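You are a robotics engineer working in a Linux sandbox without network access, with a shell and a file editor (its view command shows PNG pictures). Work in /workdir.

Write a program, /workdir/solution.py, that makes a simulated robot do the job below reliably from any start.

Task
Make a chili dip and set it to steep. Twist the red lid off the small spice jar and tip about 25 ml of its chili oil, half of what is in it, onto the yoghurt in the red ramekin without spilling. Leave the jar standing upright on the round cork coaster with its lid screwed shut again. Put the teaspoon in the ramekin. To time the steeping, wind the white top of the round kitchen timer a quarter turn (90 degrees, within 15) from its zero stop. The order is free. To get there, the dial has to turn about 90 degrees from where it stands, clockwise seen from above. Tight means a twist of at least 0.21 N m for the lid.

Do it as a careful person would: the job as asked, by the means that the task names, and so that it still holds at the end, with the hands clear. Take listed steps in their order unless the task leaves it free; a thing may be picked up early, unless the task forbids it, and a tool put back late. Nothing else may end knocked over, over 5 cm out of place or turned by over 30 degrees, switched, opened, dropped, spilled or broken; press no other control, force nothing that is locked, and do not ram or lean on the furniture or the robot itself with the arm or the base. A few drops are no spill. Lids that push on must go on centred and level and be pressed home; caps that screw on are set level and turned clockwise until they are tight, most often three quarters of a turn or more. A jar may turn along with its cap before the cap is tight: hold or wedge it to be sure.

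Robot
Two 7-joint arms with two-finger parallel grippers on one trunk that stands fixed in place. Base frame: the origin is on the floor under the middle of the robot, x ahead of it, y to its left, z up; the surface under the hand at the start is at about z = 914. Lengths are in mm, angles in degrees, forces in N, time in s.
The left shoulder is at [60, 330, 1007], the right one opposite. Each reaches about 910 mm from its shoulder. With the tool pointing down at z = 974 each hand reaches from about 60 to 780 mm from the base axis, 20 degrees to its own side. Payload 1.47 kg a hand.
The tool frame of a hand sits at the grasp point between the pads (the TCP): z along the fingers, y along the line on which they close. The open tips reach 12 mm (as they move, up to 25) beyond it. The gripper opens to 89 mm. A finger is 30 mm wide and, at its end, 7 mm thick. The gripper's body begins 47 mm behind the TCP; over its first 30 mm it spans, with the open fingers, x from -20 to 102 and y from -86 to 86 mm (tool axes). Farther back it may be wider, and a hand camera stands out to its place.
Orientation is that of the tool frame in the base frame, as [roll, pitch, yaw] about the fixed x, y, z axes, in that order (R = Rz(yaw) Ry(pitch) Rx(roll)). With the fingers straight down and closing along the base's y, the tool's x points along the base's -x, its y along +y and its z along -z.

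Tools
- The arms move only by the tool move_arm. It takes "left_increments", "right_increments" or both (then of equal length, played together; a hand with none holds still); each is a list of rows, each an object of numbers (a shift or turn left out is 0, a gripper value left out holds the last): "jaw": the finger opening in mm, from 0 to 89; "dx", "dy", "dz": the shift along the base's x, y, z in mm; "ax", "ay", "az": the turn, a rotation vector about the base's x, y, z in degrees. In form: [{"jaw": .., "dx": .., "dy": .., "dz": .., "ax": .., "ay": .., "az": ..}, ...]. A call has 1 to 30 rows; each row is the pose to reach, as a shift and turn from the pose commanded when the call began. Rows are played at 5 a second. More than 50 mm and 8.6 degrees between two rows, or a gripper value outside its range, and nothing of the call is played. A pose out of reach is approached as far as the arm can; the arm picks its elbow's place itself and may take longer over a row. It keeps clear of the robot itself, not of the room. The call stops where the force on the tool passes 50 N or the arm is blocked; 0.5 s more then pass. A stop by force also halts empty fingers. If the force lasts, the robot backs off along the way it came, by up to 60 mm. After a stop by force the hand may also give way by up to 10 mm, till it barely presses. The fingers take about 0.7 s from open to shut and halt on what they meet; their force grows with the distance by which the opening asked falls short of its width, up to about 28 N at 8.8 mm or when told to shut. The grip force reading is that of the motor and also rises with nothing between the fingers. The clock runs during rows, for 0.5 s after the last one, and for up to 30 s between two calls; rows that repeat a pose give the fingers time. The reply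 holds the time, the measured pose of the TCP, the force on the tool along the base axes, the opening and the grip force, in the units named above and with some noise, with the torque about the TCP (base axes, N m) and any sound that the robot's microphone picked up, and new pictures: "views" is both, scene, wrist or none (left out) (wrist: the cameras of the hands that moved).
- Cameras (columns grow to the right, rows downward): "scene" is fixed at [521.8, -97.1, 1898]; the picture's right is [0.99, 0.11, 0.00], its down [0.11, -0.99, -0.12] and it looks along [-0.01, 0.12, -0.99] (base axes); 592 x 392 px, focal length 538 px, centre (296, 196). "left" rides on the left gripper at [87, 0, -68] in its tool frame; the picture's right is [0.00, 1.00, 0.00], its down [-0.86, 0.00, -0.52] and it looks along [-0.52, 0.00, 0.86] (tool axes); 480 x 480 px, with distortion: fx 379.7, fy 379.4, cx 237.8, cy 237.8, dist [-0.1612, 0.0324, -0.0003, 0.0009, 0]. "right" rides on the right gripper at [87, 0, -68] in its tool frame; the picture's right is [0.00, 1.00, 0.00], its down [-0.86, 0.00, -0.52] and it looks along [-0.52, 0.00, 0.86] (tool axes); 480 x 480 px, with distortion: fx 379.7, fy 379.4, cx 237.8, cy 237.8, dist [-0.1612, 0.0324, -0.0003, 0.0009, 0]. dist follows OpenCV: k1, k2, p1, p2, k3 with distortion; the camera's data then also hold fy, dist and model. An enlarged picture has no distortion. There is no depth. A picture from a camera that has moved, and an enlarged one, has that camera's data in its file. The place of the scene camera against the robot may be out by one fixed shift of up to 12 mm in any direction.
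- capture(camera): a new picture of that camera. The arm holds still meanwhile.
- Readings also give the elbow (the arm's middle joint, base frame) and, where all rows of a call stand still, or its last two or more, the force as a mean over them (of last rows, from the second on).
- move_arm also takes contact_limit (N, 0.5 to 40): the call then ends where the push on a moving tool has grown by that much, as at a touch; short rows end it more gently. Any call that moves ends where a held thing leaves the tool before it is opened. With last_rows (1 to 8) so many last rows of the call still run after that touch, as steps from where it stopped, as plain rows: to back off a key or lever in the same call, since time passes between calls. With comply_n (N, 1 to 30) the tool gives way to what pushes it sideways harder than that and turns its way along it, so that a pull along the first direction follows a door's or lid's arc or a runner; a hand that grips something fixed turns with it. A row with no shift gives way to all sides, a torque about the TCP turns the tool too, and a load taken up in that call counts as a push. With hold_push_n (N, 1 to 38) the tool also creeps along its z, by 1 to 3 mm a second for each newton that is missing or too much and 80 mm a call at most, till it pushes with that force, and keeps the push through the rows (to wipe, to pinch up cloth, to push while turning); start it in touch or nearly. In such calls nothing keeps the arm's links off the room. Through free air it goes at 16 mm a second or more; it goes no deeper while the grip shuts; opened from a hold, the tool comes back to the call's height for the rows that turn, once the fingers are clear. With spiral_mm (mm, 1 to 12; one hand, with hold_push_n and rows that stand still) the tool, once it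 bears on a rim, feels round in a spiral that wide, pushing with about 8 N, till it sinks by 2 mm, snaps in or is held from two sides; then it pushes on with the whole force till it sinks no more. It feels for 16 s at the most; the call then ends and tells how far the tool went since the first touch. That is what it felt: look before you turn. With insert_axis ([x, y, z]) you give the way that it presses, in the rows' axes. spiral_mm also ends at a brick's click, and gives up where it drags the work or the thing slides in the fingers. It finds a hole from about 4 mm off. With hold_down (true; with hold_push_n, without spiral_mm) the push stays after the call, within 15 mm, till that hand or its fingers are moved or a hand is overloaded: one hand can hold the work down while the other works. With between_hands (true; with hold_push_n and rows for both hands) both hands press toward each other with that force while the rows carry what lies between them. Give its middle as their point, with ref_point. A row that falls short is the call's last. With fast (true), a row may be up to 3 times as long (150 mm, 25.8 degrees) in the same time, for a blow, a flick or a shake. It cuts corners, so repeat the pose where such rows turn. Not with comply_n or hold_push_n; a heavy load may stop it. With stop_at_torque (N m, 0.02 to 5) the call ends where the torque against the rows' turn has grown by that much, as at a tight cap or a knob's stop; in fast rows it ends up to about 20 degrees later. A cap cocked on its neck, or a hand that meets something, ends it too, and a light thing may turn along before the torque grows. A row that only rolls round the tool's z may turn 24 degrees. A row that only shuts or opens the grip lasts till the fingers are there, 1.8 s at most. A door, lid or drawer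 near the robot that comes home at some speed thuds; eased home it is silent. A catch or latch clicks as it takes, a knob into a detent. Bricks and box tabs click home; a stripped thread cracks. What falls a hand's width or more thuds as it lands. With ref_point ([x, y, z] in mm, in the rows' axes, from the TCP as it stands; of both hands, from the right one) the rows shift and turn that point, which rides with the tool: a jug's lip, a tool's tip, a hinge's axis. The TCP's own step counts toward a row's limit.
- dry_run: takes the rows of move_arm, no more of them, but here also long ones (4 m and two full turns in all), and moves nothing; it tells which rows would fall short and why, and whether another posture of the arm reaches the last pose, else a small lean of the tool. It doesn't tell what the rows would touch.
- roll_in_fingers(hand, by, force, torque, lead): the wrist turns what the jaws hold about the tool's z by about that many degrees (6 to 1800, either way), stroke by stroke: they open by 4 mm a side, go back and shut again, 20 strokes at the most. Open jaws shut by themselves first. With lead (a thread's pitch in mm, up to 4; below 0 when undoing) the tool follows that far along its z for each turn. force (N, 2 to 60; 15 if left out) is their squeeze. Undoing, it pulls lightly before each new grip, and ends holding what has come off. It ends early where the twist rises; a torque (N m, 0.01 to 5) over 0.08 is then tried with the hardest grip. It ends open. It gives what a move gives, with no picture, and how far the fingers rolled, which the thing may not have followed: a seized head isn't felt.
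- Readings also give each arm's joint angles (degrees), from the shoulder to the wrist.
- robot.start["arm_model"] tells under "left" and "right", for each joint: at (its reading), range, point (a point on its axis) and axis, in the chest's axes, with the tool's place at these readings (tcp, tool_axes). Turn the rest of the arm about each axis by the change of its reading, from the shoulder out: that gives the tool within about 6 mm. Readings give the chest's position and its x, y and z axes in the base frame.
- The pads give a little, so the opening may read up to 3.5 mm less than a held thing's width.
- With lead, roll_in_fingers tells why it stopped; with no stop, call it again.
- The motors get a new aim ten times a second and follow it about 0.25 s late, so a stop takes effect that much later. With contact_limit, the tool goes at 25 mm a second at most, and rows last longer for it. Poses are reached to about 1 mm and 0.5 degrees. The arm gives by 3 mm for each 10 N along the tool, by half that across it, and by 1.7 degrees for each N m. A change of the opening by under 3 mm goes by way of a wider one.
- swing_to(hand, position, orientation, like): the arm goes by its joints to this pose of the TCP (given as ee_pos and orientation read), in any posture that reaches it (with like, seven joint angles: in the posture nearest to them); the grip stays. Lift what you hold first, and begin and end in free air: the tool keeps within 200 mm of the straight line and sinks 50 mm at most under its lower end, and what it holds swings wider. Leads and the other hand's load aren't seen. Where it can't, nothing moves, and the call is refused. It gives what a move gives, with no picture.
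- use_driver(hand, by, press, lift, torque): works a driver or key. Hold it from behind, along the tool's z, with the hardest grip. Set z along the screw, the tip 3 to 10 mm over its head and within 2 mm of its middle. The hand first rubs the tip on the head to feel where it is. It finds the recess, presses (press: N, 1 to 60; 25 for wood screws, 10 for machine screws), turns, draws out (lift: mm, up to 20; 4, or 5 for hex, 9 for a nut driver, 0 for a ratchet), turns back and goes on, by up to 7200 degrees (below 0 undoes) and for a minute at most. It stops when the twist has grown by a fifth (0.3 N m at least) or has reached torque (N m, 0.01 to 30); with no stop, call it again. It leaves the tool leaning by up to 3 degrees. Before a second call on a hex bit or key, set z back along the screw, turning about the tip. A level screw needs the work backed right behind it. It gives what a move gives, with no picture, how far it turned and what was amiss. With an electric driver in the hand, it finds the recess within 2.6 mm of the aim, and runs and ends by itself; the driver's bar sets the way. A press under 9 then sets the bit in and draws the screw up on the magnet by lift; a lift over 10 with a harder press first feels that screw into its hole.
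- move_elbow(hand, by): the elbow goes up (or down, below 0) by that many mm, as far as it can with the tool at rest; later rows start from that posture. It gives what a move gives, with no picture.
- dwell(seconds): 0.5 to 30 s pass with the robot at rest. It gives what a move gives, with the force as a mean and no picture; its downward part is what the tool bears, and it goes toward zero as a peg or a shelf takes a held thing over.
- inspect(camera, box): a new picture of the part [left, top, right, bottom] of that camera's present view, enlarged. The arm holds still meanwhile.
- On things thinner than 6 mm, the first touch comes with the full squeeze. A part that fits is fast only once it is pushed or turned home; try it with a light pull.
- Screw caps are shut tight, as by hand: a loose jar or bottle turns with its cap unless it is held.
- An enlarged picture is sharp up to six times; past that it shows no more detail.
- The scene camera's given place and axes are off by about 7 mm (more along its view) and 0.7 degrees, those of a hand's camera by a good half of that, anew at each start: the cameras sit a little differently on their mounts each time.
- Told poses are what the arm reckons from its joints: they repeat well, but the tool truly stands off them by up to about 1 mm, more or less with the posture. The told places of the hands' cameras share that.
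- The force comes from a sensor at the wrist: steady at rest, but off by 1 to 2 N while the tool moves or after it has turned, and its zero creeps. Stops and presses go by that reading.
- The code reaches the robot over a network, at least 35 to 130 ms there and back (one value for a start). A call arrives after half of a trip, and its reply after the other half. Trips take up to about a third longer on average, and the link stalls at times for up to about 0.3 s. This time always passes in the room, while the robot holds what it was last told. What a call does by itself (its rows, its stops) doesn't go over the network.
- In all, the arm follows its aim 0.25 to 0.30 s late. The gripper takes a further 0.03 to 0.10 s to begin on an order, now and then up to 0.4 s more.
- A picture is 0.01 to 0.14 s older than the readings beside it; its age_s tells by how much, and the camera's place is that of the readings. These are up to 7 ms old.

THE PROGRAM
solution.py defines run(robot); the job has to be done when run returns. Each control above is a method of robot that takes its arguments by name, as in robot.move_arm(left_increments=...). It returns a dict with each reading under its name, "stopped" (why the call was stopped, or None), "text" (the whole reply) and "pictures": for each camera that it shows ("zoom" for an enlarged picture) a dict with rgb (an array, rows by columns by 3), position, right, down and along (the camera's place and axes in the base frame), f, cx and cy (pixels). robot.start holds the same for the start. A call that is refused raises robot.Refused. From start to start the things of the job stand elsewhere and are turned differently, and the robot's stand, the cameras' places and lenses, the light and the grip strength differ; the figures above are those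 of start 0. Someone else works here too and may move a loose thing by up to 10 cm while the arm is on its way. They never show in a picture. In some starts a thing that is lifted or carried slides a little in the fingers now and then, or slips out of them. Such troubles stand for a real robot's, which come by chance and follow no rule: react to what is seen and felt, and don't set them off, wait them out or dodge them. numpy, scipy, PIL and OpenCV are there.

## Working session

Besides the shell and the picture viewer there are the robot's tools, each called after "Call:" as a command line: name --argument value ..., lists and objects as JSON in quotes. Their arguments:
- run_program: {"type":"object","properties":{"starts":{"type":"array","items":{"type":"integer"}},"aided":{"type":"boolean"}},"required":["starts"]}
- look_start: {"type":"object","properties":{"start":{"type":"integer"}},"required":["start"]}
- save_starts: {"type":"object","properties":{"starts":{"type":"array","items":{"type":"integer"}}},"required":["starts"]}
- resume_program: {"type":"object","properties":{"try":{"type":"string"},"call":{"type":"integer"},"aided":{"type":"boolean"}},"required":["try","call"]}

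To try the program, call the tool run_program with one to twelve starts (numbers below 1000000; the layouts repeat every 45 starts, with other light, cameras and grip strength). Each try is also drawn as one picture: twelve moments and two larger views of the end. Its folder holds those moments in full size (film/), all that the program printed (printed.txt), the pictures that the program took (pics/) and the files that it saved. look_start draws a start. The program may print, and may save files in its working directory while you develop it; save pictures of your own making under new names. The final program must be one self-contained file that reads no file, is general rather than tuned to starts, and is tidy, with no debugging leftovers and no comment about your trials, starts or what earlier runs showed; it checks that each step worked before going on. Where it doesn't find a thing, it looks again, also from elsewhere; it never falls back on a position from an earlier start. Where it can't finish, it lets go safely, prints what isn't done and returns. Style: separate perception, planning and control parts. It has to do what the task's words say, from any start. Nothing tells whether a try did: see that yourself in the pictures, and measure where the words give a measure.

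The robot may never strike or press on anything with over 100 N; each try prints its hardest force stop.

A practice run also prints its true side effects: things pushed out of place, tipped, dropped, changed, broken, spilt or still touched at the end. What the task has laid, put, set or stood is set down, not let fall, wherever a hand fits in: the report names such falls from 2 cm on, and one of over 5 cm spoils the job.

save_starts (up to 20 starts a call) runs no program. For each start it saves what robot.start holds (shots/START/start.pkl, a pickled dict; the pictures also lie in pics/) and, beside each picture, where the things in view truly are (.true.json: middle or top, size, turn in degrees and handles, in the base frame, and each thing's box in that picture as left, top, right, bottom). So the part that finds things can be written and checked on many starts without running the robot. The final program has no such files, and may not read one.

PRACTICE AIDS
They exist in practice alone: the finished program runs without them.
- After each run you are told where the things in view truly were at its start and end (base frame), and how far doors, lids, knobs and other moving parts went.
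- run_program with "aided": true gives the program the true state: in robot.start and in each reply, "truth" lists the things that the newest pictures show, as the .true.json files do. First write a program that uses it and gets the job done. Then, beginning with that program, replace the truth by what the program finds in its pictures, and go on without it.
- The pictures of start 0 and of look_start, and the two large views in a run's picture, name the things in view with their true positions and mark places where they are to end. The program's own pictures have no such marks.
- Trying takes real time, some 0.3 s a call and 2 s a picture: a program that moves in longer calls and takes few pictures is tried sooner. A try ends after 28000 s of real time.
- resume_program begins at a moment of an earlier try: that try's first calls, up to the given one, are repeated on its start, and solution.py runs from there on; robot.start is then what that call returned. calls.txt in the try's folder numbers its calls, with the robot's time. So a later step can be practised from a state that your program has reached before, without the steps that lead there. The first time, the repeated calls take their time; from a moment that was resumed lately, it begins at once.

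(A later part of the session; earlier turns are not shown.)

```bash
cd /workdir && sed -n 1,520p src/p6_task.py
```

```text
# ======================================================================================
# The job: knowing where things are
# ======================================================================================

# Poses of the left hand as (x, y, z, yaw, lean); the right hand mirrors them.
PARKING = (270, 400, 1250, 70, 0)
STANDING_BY = (340, 400, 1180, 0, 0)
VIEWPOINTS = ((420, 60, 1230, 20, -5), (470, 170, 1250, 100, -20), (500, 120, 1260, 165, -35),
              (520, 300, 1300, 185, -35), (440, 250, 1240, 250, -10), (350, 330, 1230, 20, 0))
# The room that each thing takes, as columns: place along its x, radius and height.
BULKS = {JAR: [(0, JAR_RADIUS, JAR_TOP)],
         LYING_JAR: [(along, 28, 2 * JAR_RADIUS) for along in (20, 50, 80)],
         RAMEKIN: [(0, RAMEKIN_RADIUS, RAMEKIN_TOP)],
         TIMER: [(0, TIMER_RADIUS, TIMER_TOP)],
         COASTER: [(0, COASTER_RADIUS, COASTER_TOP)],
         SPOON: [(along, 20, 14) for along in (-50, -17, 17, 50)]}


def mirrored(hand, x, y, z, yaw, lean):
    return Pose(np.array([x, y * SIDES[hand], z], float), tool_axes(yaw * SIDES[hand], lean))


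def park(arm):
    """Take the hand out of the other's way; a jar stays as upright as it is."""
    if arm.holds("jar", "open jar"):
        point = mirrored(arm.name, *STANDING_BY).p
        yaw = yaw_for(arm.name, point, max(arm.winding, 45.0))
        arm.travel(Pose(point, turn([0, 0, yaw - arm.aim.yaw]) @ arm.aim.R))
    else:
        arm.travel(mirrored(arm.name, *PARKING))


class Counter:
    """Where the things of the job and the clutter stand, kept up to date by looking."""

    def __init__(self, rig):
        self.rig, self.places, self.clutter = rig, {}, np.zeros((0, 4))

    def survey(self):
        """Look over the counter with both hands, and calibrate their cameras on it."""
        arms, views = self.rig.arms, self.tour()
        mounts = calibrate_mounts(views)
        for arm in arms.values():
            arm.mount = mounts[arm.name]
            arm.tint = counter_tint([view for view in views if view.camera == arm.name])
        views = [view.calibrated(mounts[view.camera], arms[view.camera].tint) for view in views]
        for thing in (COASTER, RAMEKIN, TIMER, SPOON):
            self.note(thing, views)
        if not self.note(JAR, views):
            self.note(LYING_JAR, views)
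        clutter = clutter_columns(views)
        for x, y, radius, _ in self.obstacles().columns:
            clutter = clutter[np.linalg.norm(clutter[:, :2] - (x, y), axis=1) > radius + 15.0]
        self.clutter, self.rig.crown = clutter, plant_crown(views)

    def tour(self):
        """Views of the whole counter, from each hand that holds no jar."""
        views = []
        for arm in reversed(self.rig.arms.values()):
            park(arm)
        for arm in self.rig.arms.values():
            if not arm.holds("jar", "open jar"):
                for viewpoint in VIEWPOINTS:
                    arm.travel(mirrored(arm.name, *viewpoint))
                    views.append(arm.look())
                park(arm)
        return views

    def note(self, thing, views, area=THING_AREA):
        """Find the thing in the views and keep its place."""
        place, coaster = find(thing, views, area), self.places.get(COASTER)
        if (place and coaster and thing.name == "jar"
                and level_distance(place.p, coaster.p) < COASTER_RADIUS):
            place = find(thing, views, area, COUNTER_Z + COASTER_TOP)
        if place:
            self.places[thing] = place
        return place

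    def note_near(self, thing, view):
        """Find the thing about its last place; one that is partly hidden counts only there."""
        last, span = self.places[thing], 140.0 if thing.is_round else 200.0
        place = self.note(thing, [view], [(at - span, at + span) for at in last.p[:2]])
        if place:
            return place
        place, agreed = refit(thing, [view], last)
        return last if agreed > 0.5 and place.is_near(last, 5.0, 4.0) else None

    def look_again(self, thing, arm):
        """The thing's place in a new picture, or None; its round neighbours are noted too."""
        view = arm.look()
        for other, place in list(self.places.items()):
            if other is not thing and other.is_round and view.inside(view.project(place.p)):
                self.note_near(other, view)
        return self.note_near(thing, view)

    def clear_look(self, arm, middle, radius, axes):
        return clear_look(arm.name, middle, radius, axes, arm.opening, arm.load, self.obstacles())

    def look_round(self, thing, arm):
        """Look on all sides of the thing's last place, and forget that if it doesn't show."""
        middle, axes = self.places[thing].p + 20 * UP, arm.aim.R
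        for bearing in (0, 120, 240):
            pose = self.clear_look(arm, middle + 60 * heading(bearing), 110.0, axes)
            if arm.can_reach(pose):
                arm.travel(pose)
                if self.look_again(thing, arm):
                    return
        del self.places[thing]

    def search(self, *forms):
        """Which of these forms of a thing is there; the hands look round if none is known."""
        for thing in forms:
            if thing in self.places:
                return thing
        views = self.tour()
        for thing in forms:
            if self.note(thing, views):
                return thing
        raise Trouble(f"the {forms[0].name} was not found")

    def place_of(self, thing):
        return self.places[self.search(thing)]

    def obstacles(self, *left_out):
        """All that a hand has to keep clear of."""
        things = [(*place.to_base([along, 0, 0])[:2], radius, place.p[2] + height)
                  for thing, place in self.places.items() if thing not in left_out
                  for along, radius, height in BULKS[thing]]
        return Obstacles(np.vstack([self.clutter, np.reshape(things, (-1, 4))]), self.rig.crown)


# ======================================================================================
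# The job: moves that its steps share
# ======================================================================================

class Work:
    def __init__(self, rig, counter):
        self.rig, self.counter = rig, counter

    def choose(self, options):
        """The cheapest of the options that the arm can get to."""
        for option in sorted(options, key=lambda option: option.cost)[:8]:
            arm = self.rig.arms[option.hand]
            if arm.can_reach(option.pose):
                return arm, option
        raise Trouble("no pose within reach was found")

    def approach(self, thing, options_for, looks):
        """Come up to the best pose at a thing by way of the looks, each of which turns that
        pose into one to look from. Starts over whenever the thing is not where it was.
        Returns the arm and the pose."""
        arm, unseen_at = None, None
        for _ in range(6):
            place = self.counter.place_of(thing)
            chosen, option = self.choose(options_for(place))
            if arm not in (None, chosen):
                park(arm)
            arm, relative = chosen, place.seeing(option.pose)
            for look in looks:
                pose = within_reach(arm.name, look(place, place.carrying(relative)))
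                if arm.load or look is looks[0]:
                    arm.travel(pose, None if arm.load else 89.0)
                else:
                    arm.open(option.opening)
                    if arm.feel(pose, 6.0):
                        raise Trouble(f"the {arm.name} hand met something above the {thing.name}")
                seen = self.counter.look_again(thing, arm)
                if not seen and look is looks[0]:
                    self.counter.look_round(thing, arm)
                elif not seen:
                    # Found twice at one place from afar, it is only hidden from here.
                    seen = place if unseen_at and unseen_at.is_near(place, 5.0, 4.0) else None
                    unseen_at = place
                if not (seen and seen.is_near(place, 12.0, 8.0)):
                    break
                place = seen
            else:
                return arm, place.carrying(relative)
        raise Trouble(f"the {thing.name} could not be approached")

    @staticmethod
    def grasp(arm, pose, name, width):
        """Go the last bit to the pose and shut the fingers on something of that width."""
        if arm.feel(pose, 6.0):
            raise Trouble(f"the {arm.name} hand met something at the {name}")
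        arm.shut_on(name, width)

    @staticmethod
    def set_down(arm, goal):
        """Lower the load until it bears on what lies under it, and let go of it there."""
        arm.travel(goal.shifted(25 * UP))
        if not arm.feel(goal.shifted(-12 * UP), 3.0, 1.5) or arm.aim.p[2] > goal.p[2] + 12.0:
            raise Trouble(f"the {arm.load.name} found nothing level to stand on")
        arm.open(arm.opening + 30.0)
        arm.rise(25.0)
        arm.rise(50.0, 15.0)

    def put_aside(self, arm, suits=lambda pose: True):
        """Set the load down on a free part of the counter, in a pose of the hand that suits."""
        obstacles = self.counter.obstacles()
        options = resting_options(arm.name, arm.load, free_spot(obstacles), obstacles)
        _, option = self.choose([option for option in options if suits(option.pose)])
        self.set_down(arm, option.pose)
        park(arm)

    def free_hands(self):
        """Set down what is still held. An open jar that cannot be stood up stays in the hand."""
        for arm in self.rig.arms.values():
            if arm.holds("open jar"):
                park(arm)
        for arm in self.rig.arms.values():
            if arm.load and not arm.holds("open jar"):
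                self.put_aside(arm)

    def withdraw(self):
        """Take the empty hands back from whatever they were at."""
        for arm in self.rig.arms.values():
            if not arm.load and arm.aim.p[2] < STATION.p[2] + 110.0:
                arm.open(min(89.0, max(arm.opening + 15.0, 30.0)))
                arm.move(within_reach(arm.name, arm.aim.advanced(-70.0)), 10.0)
            if not arm.load:
                park(arm)


# ======================================================================================
# The job: the jar
# ======================================================================================

OIL_WANTED, OIL_PER_DEGREE, FIRST_TILT, LAST_TILT = 25.0, 2.2, 81.0, 87.5
THREAD_LEAD, THREAD_TURN, TIGHT_TWIST = 4.0, 285.0, 0.29
LID_RISE = THREAD_LEAD * THREAD_TURN / 360.0
GIVE_PER_NEWTON = 0.35
STATION_GATE = Pose(np.array([400.0, -80.0, 1160.0]), tool_axes(-8.0, 45.0))
LID_REST = Pose(np.array([340.0, 330.0, 1100.0]), tool_axes(250.0))


class JarWork(Work):
    """The jar is opened and shut at a station in the air, where the jar hand holds it."""

    def __init__(self, rig, counter):
        super().__init__(rig, counter)
        self.lid_arm, self.jar_arm = rig.arms[LID_HAND], rig.arms[JAR_HAND]
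        self.lid_on, self.tight = True, True
        self.felt_offset = np.zeros(3)
        self.yoghurt_level, self.tilt = None, None

    @property
    def foot(self):
        """The foot of the jar at the station, corrected by what the lid hand has felt."""
        return self.jar_arm.pose.to_base(self.jar_arm.load.pose.p) + self.felt_offset

    # ---------------------------------------------------------------- to and from the station

    def present(self):
        """Bring the jar to the station from wherever it is."""
        for arm in self.rig.arms.values():
            if arm.holds("lying jar"):
                self.lay_handily(arm)
        if not self.jar_arm.load:
            if not self.lid_on:
                raise Trouble("the open jar is no longer in the hand")
            self.felt_offset = np.zeros(3)
            if self.lid_arm.load or self.counter.search(JAR, LYING_JAR) is JAR:
                self.fetch_standing()
            else:
                self.fetch_lying()
        if not self.jar_arm.aim.is_near(STATION, 10.0, 5.0):
            self.jar_arm.travel(STATION_GATE)
            self.jar_arm.move(STATION, 8.0)
        self.jar_arm.check_grip(HELD_JAR, 3.0)

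    def fetch_standing(self):
        arm, counter = self.lid_arm, self.counter
        if not arm.load:
            _, grip = self.approach(JAR, lambda jar: lid_options(jar.p, counter.obstacles(JAR)),
                                    above(75, 28))
            self.grasp(arm, grip, "jar's lid", 2 * LID_RADIUS)
            arm.hold("jar", counter.places.pop(JAR))
        lean = -Pose(arm.aim.p, arm.load.resting).swing[1]
        arm.travel(lid_grip(STATION.carrying(JAR_IN_FINGERS).p, HANDOVER_YAW, lean))
        arm.settle()
        self.jar_arm.travel(STATION_GATE, 89.0)
        self.jar_arm.move(STATION.advanced(-70.0), 25.0)
        self.grasp(self.jar_arm, STATION, "jar", 2 * JAR_RADIUS - 1.0)
        self.jar_arm.hold("jar", STATION.carrying(JAR_IN_FINGERS), FINGERS_DOWN)
        arm.open(60.0)

    def lift_lying(self, name, **choice):
        counter = self.counter
        arm, grip = self.approach(
            LYING_JAR, lambda jar: lying_jar_options(jar, counter.obstacles(LYING_JAR), **choice),
            above(130, 90))
        self.grasp(arm, grip, "jar", 2 * JAR_RADIUS - 1.0)
        arm.hold(name, counter.places.pop(LYING_JAR).carrying(JAR_WHEN_LYING))
        return arm

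    def fetch_lying(self):
        """A jar that lies awkwardly for the jar hand is first laid down another way."""
        counter = self.counter
        option, = lying_jar_options(counter.places[LYING_JAR], counter.obstacles(LYING_JAR))
        if option.cost > 100.0 or np.linalg.norm(option.pose.swing) > 1.2:
            self.lay_handily(self.lift_lying("lying jar", hands=SIDES, flips=(0.0, 180.0)))
        self.lift_lying("jar")

    def lay_handily(self, arm):
        """Lay the jar down with its lid pointing to the right."""
        self.put_aside(arm, lambda pose: pose.carrying(arm.load.pose).R[1, 2] < -0.7)

    def hand_back(self):
        """The lid hand takes the jar from the station; by the body unless the lid is tight."""
        arm, counter = self.lid_arm, self.counter
        if arm.load:
            park(self.jar_arm)
            self.put_aside(arm)
        best = cheapest(lid_options(counter.place_of(COASTER).p + COASTER_TOP * UP,
                                    counter.obstacles(COASTER)))
        self.present()
        self.reach_for_lid()
        depth, width = (0.0, 2 * LID_RADIUS) if self.tight else (24.0, 2 * JAR_RADIUS - 1.0)
        arm.swing_round(lid_grip(self.foot, HANDOVER_YAW, -best.pose.swing[1]))
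        self.grasp(arm, arm.aim.shifted(-depth * UP), "jar", width)
        arm.hold("jar", Pose(self.foot, np.eye(3)))
        self.jar_arm.open(89.0)
        self.jar_arm.move(STATION.advanced(-70.0))
        self.jar_arm.move(STATION_GATE, 25.0)
        park(self.jar_arm)

    # ---------------------------------------------------------------- the lid

    def reach_for_lid(self):
        """Bring the open lid hand round the lid."""
        arm, grip = self.lid_arm, lid_grip(self.foot, HANDOVER_YAW)
        if np.linalg.norm(arm.aim.to_base(PAD_TIPS) - self.foot - LID_MIDDLE * UP) < 15.0:
            arm.open(58.0)
            return
        arm.travel(grip.shifted(45 * UP), 70.0)
        if arm.feel(grip, 6.0):
            raise Trouble("the lid hand met something at the lid")

    def grip_lid_squarely(self, yaw):
        """Grip the lid from that side and give way to the force along the closing line, so
        that the wrist comes onto the lid's axis."""
        arm = self.lid_arm
        self.reach_for_lid()
        arm.swing_round(lid_grip(self.foot, yaw))
        arm.settle()
        before = arm.steady_force()
        arm.shut_on("lid", 2 * LID_RADIUS)
        for _ in range(4):
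            push = (arm.steady_force() - before) @ arm.aim.R[:, 1]
            if abs(push) < 1.0:
                break
            arm.move(arm.aim.shifted(GIVE_PER_NEWTON * push * arm.aim.R[:, 1]))
        self.felt_offset += at_height(arm.aim.p - self.foot, 0.0)

    def take_lid_off(self):
        arm = self.lid_arm
        self.grip_lid_squarely(HANDOVER_YAW)
        for _ in range(3):
            self.grip_lid_squarely(HANDOVER_YAW - 90.0)
            self.tight = False
            arm.follow(spiral(arm.aim, -THREAD_TURN, THREAD_LEAD))
            seat = arm.aim
            if not arm.feel(seat.shifted(25 * UP), 7.0, 2.5):
                arm.hold("lid", Pose(self.foot + (25.0 + LID_RISE) * UP, np.eye(3)))
                self.lid_on, self.jar_arm.load.name = False, "open jar"
                return
            arm.move(seat)
        raise Trouble("the lid did not come off")

    def lid_offset(self):
        """How far the held lid seems to be from where its thread begins."""
        arm = self.lid_arm
        return arm.pose.to_base(arm.load.pose.p) - self.foot - LID_RISE * UP

    def seat_lid(self):
        """Lower the lid over the neck and press it home, feeling round if it bears on the rim.
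        Failing that, the side on which it bore tells where to aim next."""
        arm, yaw = self.lid_arm, HANDOVER_YAW - 90.0 + THREAD_TURN
        arm.travel(lid_grip(self.foot + 100 * UP, yaw))
        arm.check_grip(HELD_LID, 3.5)
        seat = Pose.placing(arm.load.pose.p, self.foot + LID_RISE * UP, tool_axes(yaw))
        arm.move(seat.shifted(25 * UP))
        arm.settle()
        unloaded = arm.torque
        arm.feel(seat, 4.0, 1.5)
        arm.play([arm.aim] * 12, hold_push_n=6.0)
        if self.lid_offset()[2] > 4.0:
            bearing = np.cross(UP, arm.torque - unloaded)
            arm.play([arm.aim] * 3, hold_push_n=9.0, spiral_mm=6.0)
            if "it sank" not in self.rig.reply["text"] and self.lid_offset()[2] > 6.5:
                self.felt_offset += 3.0 * heading(yaw_of(bearing))
                raise Trouble("the lid did not go over the jar's neck")
        self.felt_offset += self.lid_offset() / 2
        self.lid_on, self.jar_arm.load.name, arm.load = True, "jar", None

    def twist(self):
        """The torque with which the lid hand turns clockwise."""
        self.rig.wait(0.7)
        return -self.lid_arm.torque @ self.lid_arm.aim.R[:, 2]

    def tighten_lid(self):
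        """Turn the lid, stroke by stroke, until it takes the full twist; returns the angle."""
        arm, turned = self.lid_arm, 0.0
        for _ in range(3):
            self.grip_lid_squarely(HANDOVER_YAW + 90.0)
            winding = arm.winding
            stopped = arm.play(spiral(arm.aim, 145.0, THREAD_LEAD, 5.0), stop_at_torque=0.2)
            for _ in range(8 if stopped else 0):
                if self.twist() > TIGHT_TWIST:
                    return turned + winding - arm.winding
                arm.follow(spiral(arm.aim, 4.0, THREAD_LEAD, 2.0))
            turned += winding - arm.winding
        raise Trouble("the lid did not get tight")

    # ---------------------------------------------------------------- the oil

    def read_level(self):
        place = self.counter.places[RAMEKIN]
        view = self.jar_arm.look_closely(place.p + 35 * UP, 62.0)
        seen = self.counter.note_near(RAMEKIN, view)
        if not seen or level_distance(seen.p, place.p) > 8.0:
            raise Trouble("the ramekin is not where it was")
        return fill_height(view, seen)

    def tip(self, yaw, tilt):
        """Tip the jar slowly to that tilt, let the oil run, and come back."""
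        arm, ramekin, watching = self.jar_arm, self.counter.places[RAMEKIN], self.jar_arm.aim
        tipping = [pour_pose(ramekin, yaw, angle, arm.load.pose)
                   for angle in np.linspace(66.0, tilt, 20)]
        arm.move(tipping[0], 8.0)
        arm.look()
        try:
            arm.follow(tipping)
            self.rig.wait(7.0)
            self.tilt = tilt
            arm.follow(tipping[::-2])
            self.rig.wait(1.0)
        finally:
            arm.move(tipping[0], 4.0)
            arm.move(watching, 8.0)

    # ---------------------------------------------------------------- the steps

    def open(self):
        for thing in (RAMEKIN, COASTER):
            self.counter.search(thing)
        self.present()
        self.take_lid_off()

    def pour(self):
        """Tip the jar a little farther each time, until the level has risen far enough."""
        arm, counter = self.jar_arm, self.counter
        if not arm.holds("open jar"):
            raise Trouble("there is no open jar to pour from")
        self.lid_arm.travel(LID_REST)
        if arm.aim.is_near(STATION, 10.0, 5.0):
            arm.move(STATION_GATE, 8.0)
        _, pose = self.approach(
            RAMEKIN, lambda ramekin: pour_options(ramekin, arm.load, counter.obstacles(RAMEKIN)),
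            above(0))
        if self.tilt is None:
            self.yoghurt_level = self.read_level()
            self.tip(pose.yaw, FIRST_TILT)
        while True:
            missing = OIL_WANTED - OIL_PER_MM * (self.read_level() - self.yoghurt_level)
            if missing < 2.5:
                return
            if self.tilt >= LAST_TILT:
                raise Trouble("too little oil shows in the ramekin")
            self.tip(pose.yaw, min(LAST_TILT, self.tilt + min(5.0, missing / OIL_PER_DEGREE)))

    def shut(self):
        """Screw the lid on. One that went on badly before is first taken off again."""
        arm = self.lid_arm
        if self.tight:
            return
        self.present()
        if self.lid_on:
            self.take_lid_off()
        if not arm.holds("lid"):
            raise Trouble("the lid is no longer in the hand")
        self.seat_lid()
        arm.follow(spiral(arm.aim, 190.0, axis_point=self.foot), hold_push_n=5.0,
                   stop_at_torque=0.3)
        if self.tighten_lid() < 30.0:
            raise Trouble("the lid is tight too soon to sit level")
        self.tight = True

    def stand_on_coaster(self):
        arm, counter = self.lid_arm, self.counter
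        if not arm.holds("jar"):
            self.hand_back()
        _, goal = self.approach(
            COASTER,
            lambda coaster: resting_options(arm.name, arm.load, coaster.p + COASTER_TOP * UP,
                                            counter.obstacles(COASTER)),
            [lambda coaster, pose: counter.clear_look(arm, coaster.p, 60.0, pose.R)] + above(25))
        self.set_down(arm, goal)
        counter.places[JAR] = Pose(counter.places[COASTER].p + COASTER_TOP * UP, np.eye(3))
        arm.open(89.0)
        if self.lid_on and not counter.look_again(JAR, arm):
            counter.look_round(JAR, arm)
        park(arm)
        if (counter.search(JAR, LYING_JAR) is not JAR
                or level_distance(counter.places[JAR].p, counter.place_of(COASTER).p) > 22.0):
            raise Trouble("the jar does not stand on the coaster")


# ======================================================================================
# The job: the teaspoon
# ======================================================================================

class SpoonWork(Work):
    def __init__(self, rig, counter):
        super().__init__(rig, counter)
        self.cornered = False
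```

```bash
cd /workdir && sed -n 520,700p src/p6_task.py; cat src/p5_control.py
```

```text
    def pick_up(self):
        """Pinch the spoon with the fingertips just clear of the counter."""
        counter = self.counter
        arm, grip = self.approach(
            SPOON,
            lambda spoon: spoon_options(spoon, counter.obstacles(SPOON), self.rig.free_hands,
                                        self.cornered),
            above(130, 40))
        width = spoon_width(counter.places[SPOON].to_local(grip.p)[0])
        touched = arm.feel(grip.shifted(12 * UP), 4.0) or arm.feel(grip.shifted(-5 * UP), 3.0, 1.0)
        self.cornered = touched and arm.aim.p[2] > grip.p[2] + 5.0
        if self.cornered or not touched:
            raise Trouble("the fingertips did not find the counter beside the teaspoon")
        arm.move(arm.aim.shifted((0.6 + fingertip(width) - fingertip(arm.opening)) * UP))
        arm.shut_on("teaspoon", width, 6.0)
        arm.hold("teaspoon", counter.places.pop(SPOON))
        return arm

    def is_in_ramekin(self, arm, yaw):
        """Whether the handle shows over the rim, and no spoon lies on the counter there."""
        for aside in (0.0, 40.0, -40.0):
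            middle = self.counter.places[RAMEKIN].p + RAMEKIN_TOP * UP
            arm.travel(self.counter.clear_look(arm, middle, 100.0, tool_axes(yaw + aside)))
            view = arm.look()
            ramekin = self.counter.note_near(RAMEKIN, view) or self.counter.places[RAMEKIN]
            if self.counter.note(SPOON, [view]):
                return False
            if handle_over_rim(view, ramekin):
                return True
        return False

    def put_in_ramekin(self):
        counter = self.counter
        holders = [arm for arm in self.rig.arms.values() if arm.holds("teaspoon")]
        arm = holders[0] if holders else self.pick_up()
        if not is_handy(arm.load.pose):
            self.put_aside(arm)
            arm = self.pick_up()
        _, goal = self.approach(
            RAMEKIN,
            lambda ramekin: spoon_rest_options(arm.name, arm.winding, ramekin, arm.load,
                                               counter.obstacles(RAMEKIN)),
            [lambda ramekin, pose: counter.clear_look(arm, ramekin.p + 40 * UP, 55.0,
                                                      tool_axes(pose.yaw))] + above(50))
        arm.feel(goal.shifted(-5 * UP), 1.5, 2.0)
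        arm.open(20.0)
        arm.move(arm.aim.advanced(-35.0), 8.0)
        arm.open(89.0)
        done = self.is_in_ramekin(arm, goal.yaw)
        park(arm)
        if not done:
            raise Trouble("the teaspoon is not in the ramekin")


# ======================================================================================
# The job: the timer
# ======================================================================================

DIAL_WANTED, DIAL_TOLERANCE, DIAL_SLACK = 93.0, 7.0, 3.0


class TimerWork(Work):
    """A timer under a plant's leaves is slid out to be wound, and slid back afterwards."""

    def __init__(self, rig, counter):
        super().__init__(rig, counter)
        self.dial, self.home = 0.0, None

    def slide_to(self, spot):
        """Carry the timer by its dial just clear of the counter, without turning it."""
        counter = self.counter
        arm, grip = self.approach(
            TIMER,
            lambda timer: sliding_options(timer, spot, counter.obstacles(TIMER),
                                          self.rig.free_hands),
            behind(110, 35))
        self.grasp(arm, grip, "dial", 2 * TIMER_RADIUS)
        arm.hold("timer", counter.places[TIMER])
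        goal = grip.shifted(spot - counter.places[TIMER].p)
        try:
            arm.move(grip.shifted(SLIDING_LIFT * UP), 3.0)
            arm.feel(goal.shifted(SLIDING_LIFT * UP), 5.0, 10.0)
        finally:
            arm.feel(Pose(at_height(arm.aim.p, goal.p[2] - 5.0), goal.R), 3.0, 1.5)
            counter.places[TIMER] = counter.places[TIMER].shifted(at_height(arm.aim.p - grip.p, 0))
            arm.open(80.0)
            arm.move(within_reach(arm.name, arm.aim.advanced(-110.0)), 10.0)
        seen = counter.look_again(TIMER, arm)
        park(arm)
        if not seen or level_distance(seen.p, spot) > 20.0:
            raise Trouble("the timer is not where it was to be slid")

    def read_dial(self, arm):
        """Look round the timer for its index mark, and read the dial there."""
        timer = self.counter.place_of(TIMER)
        for pose in dial_looks(arm.name, timer, self.rig.crown):
            if not arm.can_reach(pose):
                continue
            arm.travel(pose, 89.0)
            view = arm.look_closely(timer.p + DIAL_FOOT * UP, 55.0)
            seen = self.counter.note(TIMER, [view])
            mark = index_mark(view, seen) if seen else None
            if mark is not None:
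                return dial_reading(view, seen, mark, self.dial)
        print("The dial could not be read; its turn is reckoned from the wrist's.")
        return self.dial

    def turn_dial(self, angle):
        """Turn the top while pressing down on it, so that the base stays where it is."""
        counter = self.counter
        arm, grip = self.approach(
            TIMER,
            lambda timer: dial_options(timer, counter.obstacles(TIMER), self.rig.free_hands, angle),
            above(95, 28))
        self.grasp(arm, grip, "dial", 2 * TIMER_RADIUS)
        arm.play([arm.aim] * 10, hold_push_n=12.0)
        yaw = arm.aim.yaw
        arm.play(spiral(arm.aim, angle, step=4.0), hold_push_n=12.0, stop_at_torque=0.5)
        self.dial += wrap(yaw - arm.aim.yaw)
        arm.move(arm.aim.shifted(3 * UP))
        arm.open(89.0)
        arm.rise(35.0)
        return arm

    def wind(self):
        timer = self.counter.place_of(TIMER)
        if leaves_round(timer.p, 86.0, self.rig.crown) > 30.0:
            self.home = self.home or timer
            self.slide_to(open_spot(timer, self.counter.obstacles(TIMER)))
        if abs(DIAL_WANTED - self.dial) > DIAL_TOLERANCE:
            angle = DIAL_WANTED - self.dial
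            arm = self.turn_dial(angle + math.copysign(DIAL_SLACK, angle))
        else:
            arm = self.rig.arms[LID_HAND if timer.p[1] > 0 else JAR_HAND]
        self.dial = self.read_dial(arm)
        park(arm)
        if abs(DIAL_WANTED - self.dial) > DIAL_TOLERANCE:
            raise Trouble(f"the dial stands at {self.dial:.0f} degrees")

    def put_back(self):
        if self.home:
            self.slide_to(self.home.p)


# ======================================================================================
# The job as a whole
# ======================================================================================

def attempt(work, step, tries=4):
    """Try a step until it succeeds; each step goes on from wherever it broke off."""
    for count in range(tries + 1):
        try:
            if count > 0:
                work.withdraw()
            if count < tries:
                step()
                return True
        except (Trouble, work.rig.robot.Refused) as trouble:
            print(f"Trouble: {trouble}")
    return False


def run(robot):
    rig = Rig(robot)
    counter = Counter(rig)
    jar, spoon, timer = (kind(rig, counter) for kind in (JarWork, SpoonWork, TimerWork))
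    if not attempt(jar, counter.survey):
        print("Not done: anything, because the counter could not be looked over")
        return
    steps = [("opening the jar", jar, jar.open),
             ("pouring the oil", jar, jar.pour),
             ("screwing the lid on", jar, jar.shut),
             ("standing the jar on the coaster", jar, jar.stand_on_coaster),
             ("letting go of the jar and its lid", jar, jar.free_hands),
             ("putting the teaspoon in the ramekin", spoon, spoon.put_in_ramekin),
             ("letting go of the teaspoon", spoon, spoon.free_hands),
             ("winding the timer", timer, timer.wind),
             ("putting the timer back", timer, timer.put_back)]
    undone = [name for name, work, step in steps if not attempt(work, step)]
    print("Not done: " + "; ".join(undone) if undone else "The chili dip is steeping.")


# ======================================================================================
# Control
# ======================================================================================

class Trouble(Exception):
    """A step did not go as planned."""


class Arm:
    """One arm with its hand and camera. The aim is the pose last commanded."""

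    def __init__(self, rig, name):
        self.rig, self.robot, self.name = rig, rig.robot, name
        self.aim = self.pose
        self.mount, self.tint = None, None
        self.load = None

    def reading(self, name):
        return self.rig.reply[f"{self.name}_{name}"]

    @property
    def pose(self):
        axes = Rotation.from_euler("xyz", self.reading("orientation"), degrees=True).as_matrix()
        return Pose(np.array(self.reading("ee_pos"), float), axes)

    @property
    def opening(self):
        return self.reading("gripper_width")

    @property
    def torque(self):
        return np.array(self.reading("ft_torque"), float)

    @property
    def winding(self):
        """The wrist's winding, counted on past 0 or 360 where the last joint says so."""
        winding = winding_of(self.name, self.aim)
        return winding + 360.0 * round((self.reading("joint angles")[6] + 180.0 - winding) / 360.0)

    def rows(self, poses, opening=None):
        """The poses as rows for the robot; their turns count on past half a circle."""
        rows, last = [], np.zeros(3)
        for pose in poses:
            rotation = turn_of(pose.R @ self.aim.R.T)
            if rotation @ last < -90.0 ** 2:
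                rotation = rotation - 360.0 * unit(rotation)
            step, last = np.r_[pose.p - self.aim.p, rotation], rotation
            rows.append(dict(zip(("dx", "dy", "dz", "ax", "ay", "az"), map(float, step))))
            if opening is not None:
                rows[-1]["jaw"] = float(opening)
        return {f"{self.name}_increments": rows}

    def play(self, poses, opening=None, **options):
        """Go through the poses; returns whether the robot stopped at something on the way."""
        for first in range(0, len(poses), 30):
            part = poses[first:first + 30]
            reply = self.rig.reply = self.robot.move_arm(**self.rows(part, opening), **options)
            short = "out of reach" in reply["text"]
            exact = not (reply["stopped"] or short or "hold_push_n" in options)
            self.aim = part[-1] if exact else self.pose
            self.rig.check()
            if reply["stopped"]:
                return True
            if short:
                raise Trouble(f"the {self.name} hand could not reach its pose")
        return False

    def follow(self, poses, opening=None, **options):
        if self.play(poses, opening, **options):
            raise Trouble(f"the {self.name} hand was stopped: {self.rig.reply['stopped']}")

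    def move(self, goal, step=15.0, opening=None):
        self.follow(blend(self.aim, goal, step, min(6.0, step / 2)), opening)

    def feel(self, goal, limit, step=5.0):
        """Move slowly toward the goal; returns whether the hand touched something first."""
        return self.play(blend(self.aim, goal, step, 3.0), contact_limit=limit)

    def route_to(self, goal):
        return route(self.name, self.aim, goal, self.winding, hand_points(self.opening, self.load),
                     self.load.step if self.load else 45.0, self.rig.crown)

    def travel(self, goal, opening=None):
        self.follow(self.route_to(goal), opening)

    def can_reach(self, goal):
        poses = self.route_to(goal)
        picked = poses[::-math.ceil(len(poses) / 30)][::-1]
        return "fall short" not in self.robot.dry_run(**self.rows(picked))["text"]

    def swing_round(self, goal):
        """Go straight to a pose nearby, turning the wrist the way that avoids its stop."""
        self.follow(sweep(self.name, self.aim, goal, self.winding, 30.0) or [goal])

    def rise(self, height, step=8.0):
        self.move(within_reach(self.name, self.aim.shifted(height * UP)), step)

    def settle(self):
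        """Come to rest in free air, and take up any gap between the aim and the true pose."""
        goal = self.aim
        self.rig.wait(0.5)
        if not self.pose.is_near(goal, 1.5, 1.0):
            self.aim = self.pose
            self.move(goal)
            self.rig.wait(0.5)

    def open(self, opening):
        self.load = None
        self.follow([self.aim] * 2, opening)

    def shut_on(self, name, width, tolerance=3.0):
        """Shut the fingers with all their force, and check that they met that width."""
        opening = self.opening
        self.follow([self.aim] * 3, 0.0)
        if abs(self.opening - width) > tolerance:
            self.open(min(89.0, opening))
            raise Trouble(f"the {self.name} hand missed the {name}")

    def hold(self, name, place, resting=None):
        """Take note that the fingers have centred and hold the thing that has this pose."""
        pose = self.aim.seeing(place)
        self.load = Load(name, Pose(pose.p * [1, 0, 1], pose.R),
                         self.aim.R if resting is None else resting)

    def holds(self, *names):
        return bool(self.load) and self.load.name in names

    def steady_force(self):
        self.rig.wait(0.7)
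        return np.array(self.reading("ft_force"), float)

    def view_of(self, picture, load):
        return View(picture, self.name, self.mount, self.tint,
                    [self.pose.to_base(part) for part in parts_in_sight(self.opening, load)])

    def picture(self):
        self.settle()
        return self.robot.capture(camera=self.name)["pictures"][self.name]

    def look(self):
        return self.view_of(self.picture(), self.load)

    def look_closely(self, point, radius):
        """An enlarged picture of what lies within that radius of a point."""
        view = self.look()
        half = radius / view.mm_per_pixel(point)
        middle = np.clip(view.project(point), half, view.size - half)
        box = [int(value) for value in np.r_[middle - half, middle + half].clip(0, view.size[0])]
        reply = self.robot.inspect(camera=self.name, box=box)
        return self.view_of(reply["pictures"]["zoom"], self.load)

    def check_grip(self, thing, tolerance):
        """Look at the load, and take note if it has slid along the pads."""
        held = refit_held(thing, self.view_of(self.picture(), None), self.pose, self.load.pose)
        if held and np.linalg.norm(held.p - self.load.pose.p) > tolerance:
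            self.load.pose = held


class Rig:
    """The robot, its newest readings, its two arms, and the leaves that their routes avoid."""

    def __init__(self, robot):
        self.robot, self.reply, self.crown = robot, robot.start, NO_CROWN
        self.arms = {name: Arm(self, name) for name in SIDES}

    @property
    def free_hands(self):
        return [name for name, arm in self.arms.items() if not arm.load]

    def check(self):
        """Some stops change the aim of both arms. Fingers that have shut have lost their load."""
        if "now the measured" in self.reply["text"]:
            for arm in self.arms.values():
                arm.aim = arm.pose
        for arm in self.arms.values():
            if arm.load and arm.opening < arm.load.least_opening:
                lost, arm.load = arm.load, None
                raise Trouble(f"the {lost.name} slipped out of the {arm.name} hand")

    def wait(self, seconds):
        self.reply = self.robot.dwell(seconds=seconds)
        self.check()
```

```bash
cd /workdir && cat src/p4_plan.py
```

```text
# ======================================================================================
# Planning: reach, clearance and routes
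# ======================================================================================

SHOULDERS = {name: np.array([60.0, 330.0 * side, 1007.0]) for name, side in SIDES.items()}
CAMERA_PITCH = 31.0
CAMERA = Pose(np.array([87.0, 0.0, -68.0]), turn([0, -CAMERA_PITCH, 0]) @ turn([0, 0, 90]))
SAFE_LEVEL = COUNTER_Z + 130.0
WINDINGS = range(35, 330, 15)


@dataclass
class Load:
    """Something in a hand: its pose in the tool frame, and tool axes with which it would
    rest on the counter. The lid's frame is that of a jar on which it sits."""
    name: str
    pose: Pose
    resting: np.ndarray

    @property
    def least_opening(self):
        return 1.2 if self.name == "teaspoon" else 30.0

    @property
    def points(self):
        if self.name == "teaspoon":
            return self.pose.to_base(along_spoon(SPOON_PROFILE[:, 0], (-1, 1)))
        shapes = {"lid": (LID_RADIUS, LID_FOOT, JAR_TOP), "timer": (TIMER_RADIUS, 0.0, TIMER_TOP)}
        radius, *heights = shapes.get(self.name, (JAR_RADIUS, 0.0, JAR_TOP))
        return self.pose.to_base(around([radius], heights, range(0, 360, 20)))

    @property
    def step(self):
        """The way it is carried in one row."""
        return 18.0 if self.name == "open jar" else 30.0


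def fingertip(opening):
    """How far the fingertips reach beyond the TCP."""
    return math.sqrt(55.0 ** 2 - (opening / 2 - 9.0) ** 2) - 30.0


def finger_points(opening, side):
    """The corners of one finger, in the tool frame."""
    corners = np.vstack([lattice((-15, 15), (0, 8), [fingertip(opening)]),
                         lattice((-15, 15), (0, 28), [fingertip(opening) - 40]),
                         lattice((-15, 15), (0, 42), [-47])])
    return (corners + [0, opening / 2, 0]) * [1, side, 1]


def parts_in_sight(opening, load=None):
    """The corners of each finger and of what they hold, in the tool frame."""
    return [finger_points(opening, -1), finger_points(opening, 1)] + ([load.points] if load else [])


def hand_points(opening, load=None):
    """Points on the outside of the hand, its camera and its load, in the tool frame."""
    return np.vstack(parts_in_sight(opening, load) + [lattice((60, 102), (-40, 0, 40), [-47]),
                                                      lattice([120], (-40, 0, 40), (-57, -99)),
                                                      lattice((-60, 40), (-45, 45), (-110, -200))])


def reach_margin(hand, pose):
    """By how much the arm could stretch farther toward this pose."""
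    wrist = pose.to_base([0, 0, -247.0]) - SHOULDERS[hand]
    along = wrist @ pose.R[:, 2]
    return 637.0 - math.hypot(along, np.linalg.norm(wrist - along * pose.R[:, 2]) - 76.0)


def outward_yaw(hand, point):
    return yaw_of(point - SHOULDERS[hand])


def within_reach(hand, pose, margin=8.0):
    """The pose with the fingers swung away from the shoulder as far as the reach needs."""
    axis = np.cross(-UP, heading(outward_yaw(hand, pose.p)))
    for angle in np.arange(0.0, 50.0, 0.5):
        if reach_margin(hand, pose.swung(axis * angle)) >= margin:
            return pose.swung(axis * angle)
    return pose


def winding_of(hand, pose):
    """How far the wrist is wound for this pose; it cannot pass through 0 or 360."""
    return SIDES[hand] * (pose.yaw - outward_yaw(hand, pose.p)) % 360.0


def yaw_for(hand, point, winding):
    return outward_yaw(hand, point) + SIDES[hand] * winding


@dataclass
class Obstacles:
    """Columns (x, y, radius, top) that stand on the counter, and a plant's crown."""
    columns: np.ndarray
    crown: Crown

    def clearance(self, points):
        """The least distance from the points to the columns; below zero inside them."""
        x, y, radius, top = self.columns.T
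        beside = np.hypot(points[:, :1] - x, points[:, 1:2] - y) - radius
        above = points[:, 2:] - top
        outside = np.hypot(np.maximum(beside, 0), np.maximum(above, 0))
        return np.where(outside > 0, outside, np.maximum(beside, above)).min(initial=math.inf)


def pose_cost(hand, pose, points, obstacles, lift=0.0):
    """How awkward a pose is: near the wrist's stop, close to other things or among leaves
    with these points of the tool, or short of reach there or that much higher."""
    winding, placed = winding_of(hand, pose), pose.to_base(points)
    room = obstacles.clearance(placed)
    return (10.0 * max(0.0, 5.0 - reach_margin(hand, pose))
            + 5.0 * max(0.0, 10.0 - reach_margin(hand, pose.shifted(lift * UP)))
            + 5.0 * max(0.0, 28.0 - min(winding, 360.0 - winding))
            + 0.3 * max(0.0, 45.0 - room) + 3.0 * max(0.0, 12.0 - room)
            + obstacles.crown.depth(placed))


def eased(count):
    """Shares of a way, for a move that starts and ends slowly."""
    steps = np.minimum(np.arange(1, count + 1), np.arange(count, 0, -1)).clip(max=3)
    return np.cumsum(steps) / steps.sum()


def sweep(hand, start, goal, start_winding, step):
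    """Poses from start to goal that turn the wrist the way that avoids its stop."""
    yaw, swing, last_swing = start.yaw, start.swing, goal.swing
    yaw_change = (SIDES[hand] * (winding_of(hand, goal) - start_winding)
                  + wrap(outward_yaw(hand, goal.p) - outward_yaw(hand, start.p)))
    length = max(np.linalg.norm(goal.p - start.p) / step,
                 (np.linalg.norm(last_swing - swing) + abs(yaw_change)) / min(7.0, step / 4))
    return [Pose(start.p + (goal.p - start.p) * share,
                 turn([0, 0, yaw + yaw_change * share])
                 @ turn(swing + (last_swing - swing) * share) @ FINGERS_DOWN)
            for share in eased(math.ceil(length) + min(2, math.ceil(length)))]


def bowed(poses, points, crown):
    """The poses, bent away from a plant as far as it keeps these points out of its leaves."""
    if len(poses) < 3:
        return poses
    placed = np.array([pose.to_base(points) for pose in poses])
    away = unit(at_height(placed.mean((0, 1)) - crown.middle, 0.0))
    bend = np.outer(np.sin(np.linspace(0.0, math.pi, len(poses) + 1)[1:]), away)
    size = min(range(0, 200, 20),
               key=lambda size: crown.depth(placed + size * bend[:, None]).mean() + 0.01 * size)
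    return [pose.shifted(size * shift) for pose, shift in zip(poses, bend)]


def route(hand, start, goal, start_winding, points, step, crown):
    """Up, across and down, so that these points of the tool pass over everything."""
    if start.is_near(goal, 15.0, 8.0):
        return blend(start, goal, 8.0, 4.0)
    level = SAFE_LEVEL - min((points @ pose.R[2]).min() for pose in (start, goal))
    top = Pose(at_height(start.p, max(start.p[2], level)), start.R)
    over = Pose(at_height(goal.p, max(goal.p[2], level)), goal.R)
    across = bowed(sweep(hand, top, over, start_winding, step), points, crown)
    poses = [start]
    for corner in blend(start, top, step / 2, 6.0) + across + blend(over, goal, step / 2, 6.0):
        poses += blend(poses[-1], within_reach(hand, corner), min(48.0, 1.5 * step), 8.0)
    return poses[1:]


def spiral(start, angle, lead=0.0, step=12.0, axis_point=None):
    """Poses that roll the tool clockwise, seen from behind it, and follow a thread. The
    axis passes through the TCP unless another point is given."""
    point = start.p if axis_point is None else axis_point
    shares = np.linspace(0.0, angle, math.ceil(abs(angle) / step) + 1)[1:]
    return [Pose.placing(start.to_local(point), point, start.rolled(share).R)
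            .advanced(lead * share / 360.0) for share in shares]


# ======================================================================================
# Planning: where to look from
# ======================================================================================

def looking_at(target, distance, axes, above_axis):
    """The pose from which the camera sees the target that many degrees above its axis."""
    sight = turn([0, above_axis, 0]) @ CAMERA.R[:, 2]
    return Pose.placing(CAMERA.p + distance * sight, target, axes)


def above(*heights):
    """Looks at a thing from these heights over the pose that the hand is to take at it."""
    return [lambda place, pose, height=height: pose.shifted(height * UP) for height in heights]


def behind(*distances):
    """Looks at a thing from these distances back along the fingers."""
    return [lambda place, pose, back=back: pose.advanced(-back) for back in distances]


def share_in_sight(pose, targets, parts):
    """The share of the targets that are in the picture and not behind parts of the hand."""
    def flat(points):
        local = CAMERA.to_local(points)
        return (local[:, :2] / np.maximum(local[:, 2:], 1.0)).astype(np.float32)

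    spots = flat(pose.to_local(targets))
    seen = np.abs(spots).max(1) < 0.62
    for corners in parts:
        hull = cv2.convexHull(flat(corners))
        seen &= [cv2.pointPolygonTest(hull, spot.tolist(), True) < -0.04 for spot in spots]
    return seen.mean()


def clear_look(hand, middle, radius, axes, opening, load, obstacles):
    """The pose with about these axes from which the camera best sees a disc."""
    targets = middle + around((radius / 2, radius), [0], range(0, 360, 30))
    parts, points = parts_in_sight(opening, load), hand_points(opening, load)

    def cost(pose):
        height = pose.to_base(points)[:, 2].min() - COUNTER_Z
        return (200.0 * (1.0 - share_in_sight(pose, targets, parts))
                + pose_cost(hand, pose, points, obstacles) + 5.0 * max(0.0, 75.0 - height)
                + 0.1 * np.linalg.norm(pose.p - middle))

    return min((within_reach(hand, looking_at(middle + aside * axes[:, 1], distance, axes, angle))
                for distance in (190, 230, 270, 320) for angle in (-15, 0, 15)
                for aside in (0, -50, 50, -90, 90)), key=cost)


def dial_looks(hand, timer, crown):
    """Poses from which to see the timer's sides, all round as far as leaves allow."""
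    middle = timer.p + DIAL_FOOT * UP
    poses = [within_reach(hand, looking_at(middle, 200.0, tool_axes(yaw, 8.0), 3.0))
             for yaw in yaw_for(hand, middle, np.array([45, 135, 225, 315, 90, 180, 270]))]
    return [pose for pose in poses if crown.depth(pose.to_base(hand_points(89.0))) < 10.0]


# ======================================================================================
# Planning: grips and poses of the job
# ======================================================================================

LID_HAND, JAR_HAND = "left", "right"
PAD_TIPS = np.array([0.0, 0.0, 15.0])
JAR_IN_FINGERS = Pose(np.array([45.0, 0.0, 3.0]), turn([0, -90, 0]))
STATION = Pose(np.array([500.0, 40.0, 1105.0]), tool_axes(-8.0, 90.0))
HANDOVER_YAW = 82.0
LOOKING_TILT = 55.0
SPOON_TIP, SPOON_SLOPE = np.array([69.0, 0.0, 10.0]), 42.0
# Grips on the spoon as (place along it, yaw against it, lean). The handy ones pinch the handle
# where it arches off the counter; the others only serve to get it out of a tight corner.
HANDY_GRIPS = [(-20, 0, 0), (-20, 180, 0), (-28, 0, 0), (-28, 180, 0)]
CORNER_GRIPS = [(46, 0, 0), (46, 180, 0), (46, 0, -30), (-52, 0, 0), (-52, 180, 0), (-30, 180, -30)]
DIAL_MIDDLE, SLIDING_LIFT = 46.0, 6.0
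SHARED_AREA = ((380.0, 620.0), (-200.0, 200.0))
SLIDING_AREA = ((360.0, 640.0), (-400.0, 400.0))


@dataclass
class Option:
    """One way to do something: its cost, the hand, its pose, and the opening on the way in."""
    cost: float
    hand: str
    pose: Pose
    opening: float = 89.0


def cheapest(options):
    return min(options, key=lambda option: option.cost)


def lid_grip(foot, yaw, lean=0.0):
    return Pose.placing(PAD_TIPS, foot + LID_MIDDLE * UP, tool_axes(yaw, lean))


def lid_options(foot, obstacles):
    """Ways to hold a standing jar by its lid; leaning between the pads adds reach."""
    options = []
    for winding, lean in itertools.product(WINDINGS, range(0, -48, -8)):
        pose = lid_grip(foot, yaw_for(LID_HAND, foot, winding), lean)
        cost = (pose_cost(LID_HAND, pose, hand_points(75.0), obstacles, 25.0) + 0.5 * abs(lean)
                + 0.02 * abs(winding - 100))
        options.append(Option(cost, LID_HAND, pose, 75.0))
    return options


def crosswise_option(hand, tips, axes, width, opening, obstacles):
    """A grip from above with about these axes, and the fingertips at that point."""
    reachable = within_reach(hand, Pose.placing([0.0, 0.0, fingertip(width) + 10.0], tips, axes))
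    pose = Pose.placing([0.0, 0.0, fingertip(width)], tips, reachable.R)
    cost = (pose_cost(hand, pose, hand_points(opening), obstacles)
            + 4.0 * angle_between(pose.R[:, 2], axes[:, 2]))
    return Option(cost, hand, pose, opening)


def lying_jar_options(jar, obstacles, hands=(JAR_HAND,), flips=(0.0,)):
    """Grips round a lying jar's body; the first serves for opening and pouring too."""
    tips = jar.to_base([JAR_IN_FINGERS.p[0] + 3.0, 0.0, 3.0])
    return [crosswise_option(hand, tips, tool_axes(yaw_of(jar.R[:, 0]) + flip), 2 * JAR_RADIUS,
                             70.0, obstacles) for hand in hands for flip in flips]


def spoon_width(place):
    return 29.0 if place > 25.0 else 8.0


def spoon_options(spoon, obstacles, hands, cornered):
    """Grips on the spoon; the handy ones come first unless the hand has felt it cornered."""
    options = []
    for hand, (place, yaw, lean) in itertools.product(hands, HANDY_GRIPS + CORNER_GRIPS):
        tips = spoon.to_base([place, 0.0, 15.0 * math.sin(math.radians(abs(lean)))])
        option = crosswise_option(hand, tips, tool_axes(yaw_of(spoon.R[:, 0]) + yaw, lean),
                                  spoon_width(place), spoon_width(place) + 17.0, obstacles)
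        if (place, yaw, lean) in CORNER_GRIPS:
            option.cost += -100.0 if cornered else 25.0
        options.append(option)
    return options


def is_handy(spoon):
    """Whether a spoon with this pose in the fingers can be sloped into the ramekin."""
    return abs(spoon.R[2, 0]) < 0.35 and spoon.to_local(np.zeros(3))[0] < 0.0


def free_spot(obstacles):
    """The place within reach of both hands that is farthest from everything."""
    spots = level_grid(SHARED_AREA, COUNTER_Z, 20.0).reshape(-1, 3)
    return max(spots, key=lambda spot: obstacles.clearance(spot[None]))


def resting_options(hand, load, spot, obstacles):
    """Poses that set the load down with its middle over the spot, turned any way."""
    options = []
    for yaw in range(0, 360, 15):
        axes = turn([0, 0, yaw]) @ load.resting
        points = load.points @ axes.T
        pose = Pose(spot - at_height(points.mean(0), points[:, 2].min()), axes)
        cost = pose_cost(hand, pose, hand_points(75.0), obstacles, 25.0)
        options.append(Option(cost + 0.02 * abs(winding_of(hand, pose) - 100), hand, pose))
    return options


def pour_pose(ramekin, yaw, tilt, jar):
    """The jar tipped toward yaw, with its lip just over the ramekin's middle and its body
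    clear of the rim; jar is its pose in the fingers."""
    lip = jar.to_base([NECK_RADIUS, 0.0, JAR_LIP])
    height = RAMEKIN_TOP + 15.0 + 35.0 / math.tan(math.radians(tilt))
    return Pose.placing(lip, ramekin.p + height * UP - 7.0 * heading(yaw),
                        tool_axes(yaw, 90.0 - tilt + math.degrees(math.asin(jar.R[2, 2]))))


def level_watch_pose(ramekin, yaw):
    """From here the jar hand's camera sees past the jar onto the ramekin's far wall."""
    return looking_at(ramekin.p + 30 * UP, 170.0, tool_axes(yaw, 90.0 - LOOKING_TILT), 22.0)


def pour_options(ramekin, jar, obstacles):
    """The poses for watching the level from which the jar can be tipped."""
    options, points = [], hand_points(2 * JAR_RADIUS, jar)
    for winding in range(30, 200, 10):
        yaw = yaw_for(JAR_HAND, ramekin.p, winding)
        poses = [level_watch_pose(ramekin, yaw)]
        poses += [pour_pose(ramekin, yaw, tilt, jar.pose) for tilt in (68.0, 86.0)]
        cost = max(pose_cost(JAR_HAND, pose, points, obstacles) for pose in poses)
        options.append(Option(cost + 0.1 * abs(winding - 45), JAR_HAND, poses[0]))
    return options


def spoon_rest_options(hand, winding, ramekin, spoon, obstacles):
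    """Poses that slope the held spoon into the ramekin, its tip near the far wall."""
    options, points = [], hand_points(30.0, spoon)
    for yaw in range(0, 360, 15):
        axes = turn([0, 0, yaw]) @ turn([0, SPOON_SLOPE, 0]) @ spoon.pose.R.T
        tip = ramekin.p + (RAMEKIN_INSIDE - 10.0) * heading(yaw) + 7.0 * UP
        pose = Pose.placing(spoon.pose.to_base(SPOON_TIP), tip, axes)
        cost = (pose_cost(hand, pose, points, obstacles, 70.0)
                + 0.03 * abs(winding_of(hand, pose) - winding)
                + 0.05 * max(0.0, 120.0 - reach_margin(hand, pose.shifted(70 * UP))))
        options.append(Option(cost, hand, pose))
    return options


def dial_grip(foot, yaw, lean=0.0):
    return Pose.placing(PAD_TIPS, foot + DIAL_MIDDLE * UP, tool_axes(yaw, lean))


def leaves_round(foot, radius, crown):
    """How deep a hand that swings round that place at that radius gets among the leaves."""
    return crown.depth(foot + around([radius], (110, 200), range(0, 360, 20)))


def open_spot(timer, obstacles):
    """A place away from the leaves to which the timer can be slid in a straight line."""
    def cost(spot):
        room = obstacles.clearance(np.linspace(timer.p, spot, 9)[2:])
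        return (3.0 * max(0.0, 65.0 - room) + 0.3 * max(0.0, 120.0 - obstacles.clearance(spot[None]))
                + leaves_round(spot, 120.0, obstacles.crown)
                + 0.2 * leaves_round(spot, 170.0, obstacles.crown)
                + 0.05 * level_distance(spot, timer.p))

    return min(level_grid(SLIDING_AREA, COUNTER_Z, 20.0).reshape(-1, 3), key=cost)


def sliding_options(timer, spot, obstacles, hands):
    """Grips on the dial that can come, slide the timer to the spot and leave, all with the
    same tool axes."""
    options, points = [], hand_points(80.0)
    for hand, winding, lean in itertools.product(hands, WINDINGS, (0.0, 15.0, 30.0)):
        way = [dial_grip(foot, yaw_for(hand, timer.p, winding), lean)
               for foot in np.linspace(timer.p, spot, 4)]
        cost = max(pose_cost(hand, pose, points, obstacles)
                   for pose in way + [way[0].advanced(-110.0), way[-1].advanced(-110.0)])
        options.append(Option(cost + 0.1 * lean, hand, way[0], 80.0))
    return options


def dial_options(timer, obstacles, hands, angle):
    """Grips on the dial from which the wrist can turn it clockwise by that angle."""
    options, points = [], hand_points(89.0)
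    for hand, winding in itertools.product(hands, WINDINGS):
        if not 25 <= winding - SIDES[hand] * angle <= 335:
            continue
        pose = dial_grip(timer.p, yaw_for(hand, timer.p, winding))
        cost = max(pose_cost(hand, pose.rolled(angle * share), points, obstacles)
                   for share in (0.0, 0.25, 0.5, 0.75, 1.0))
        cost += 0.02 * abs(winding - SIDES[hand] * angle / 2 - 80)
        options.append(Option(cost + 0.02 * level_distance(timer.p, SHOULDERS[hand]), hand, pose))
    return options
```

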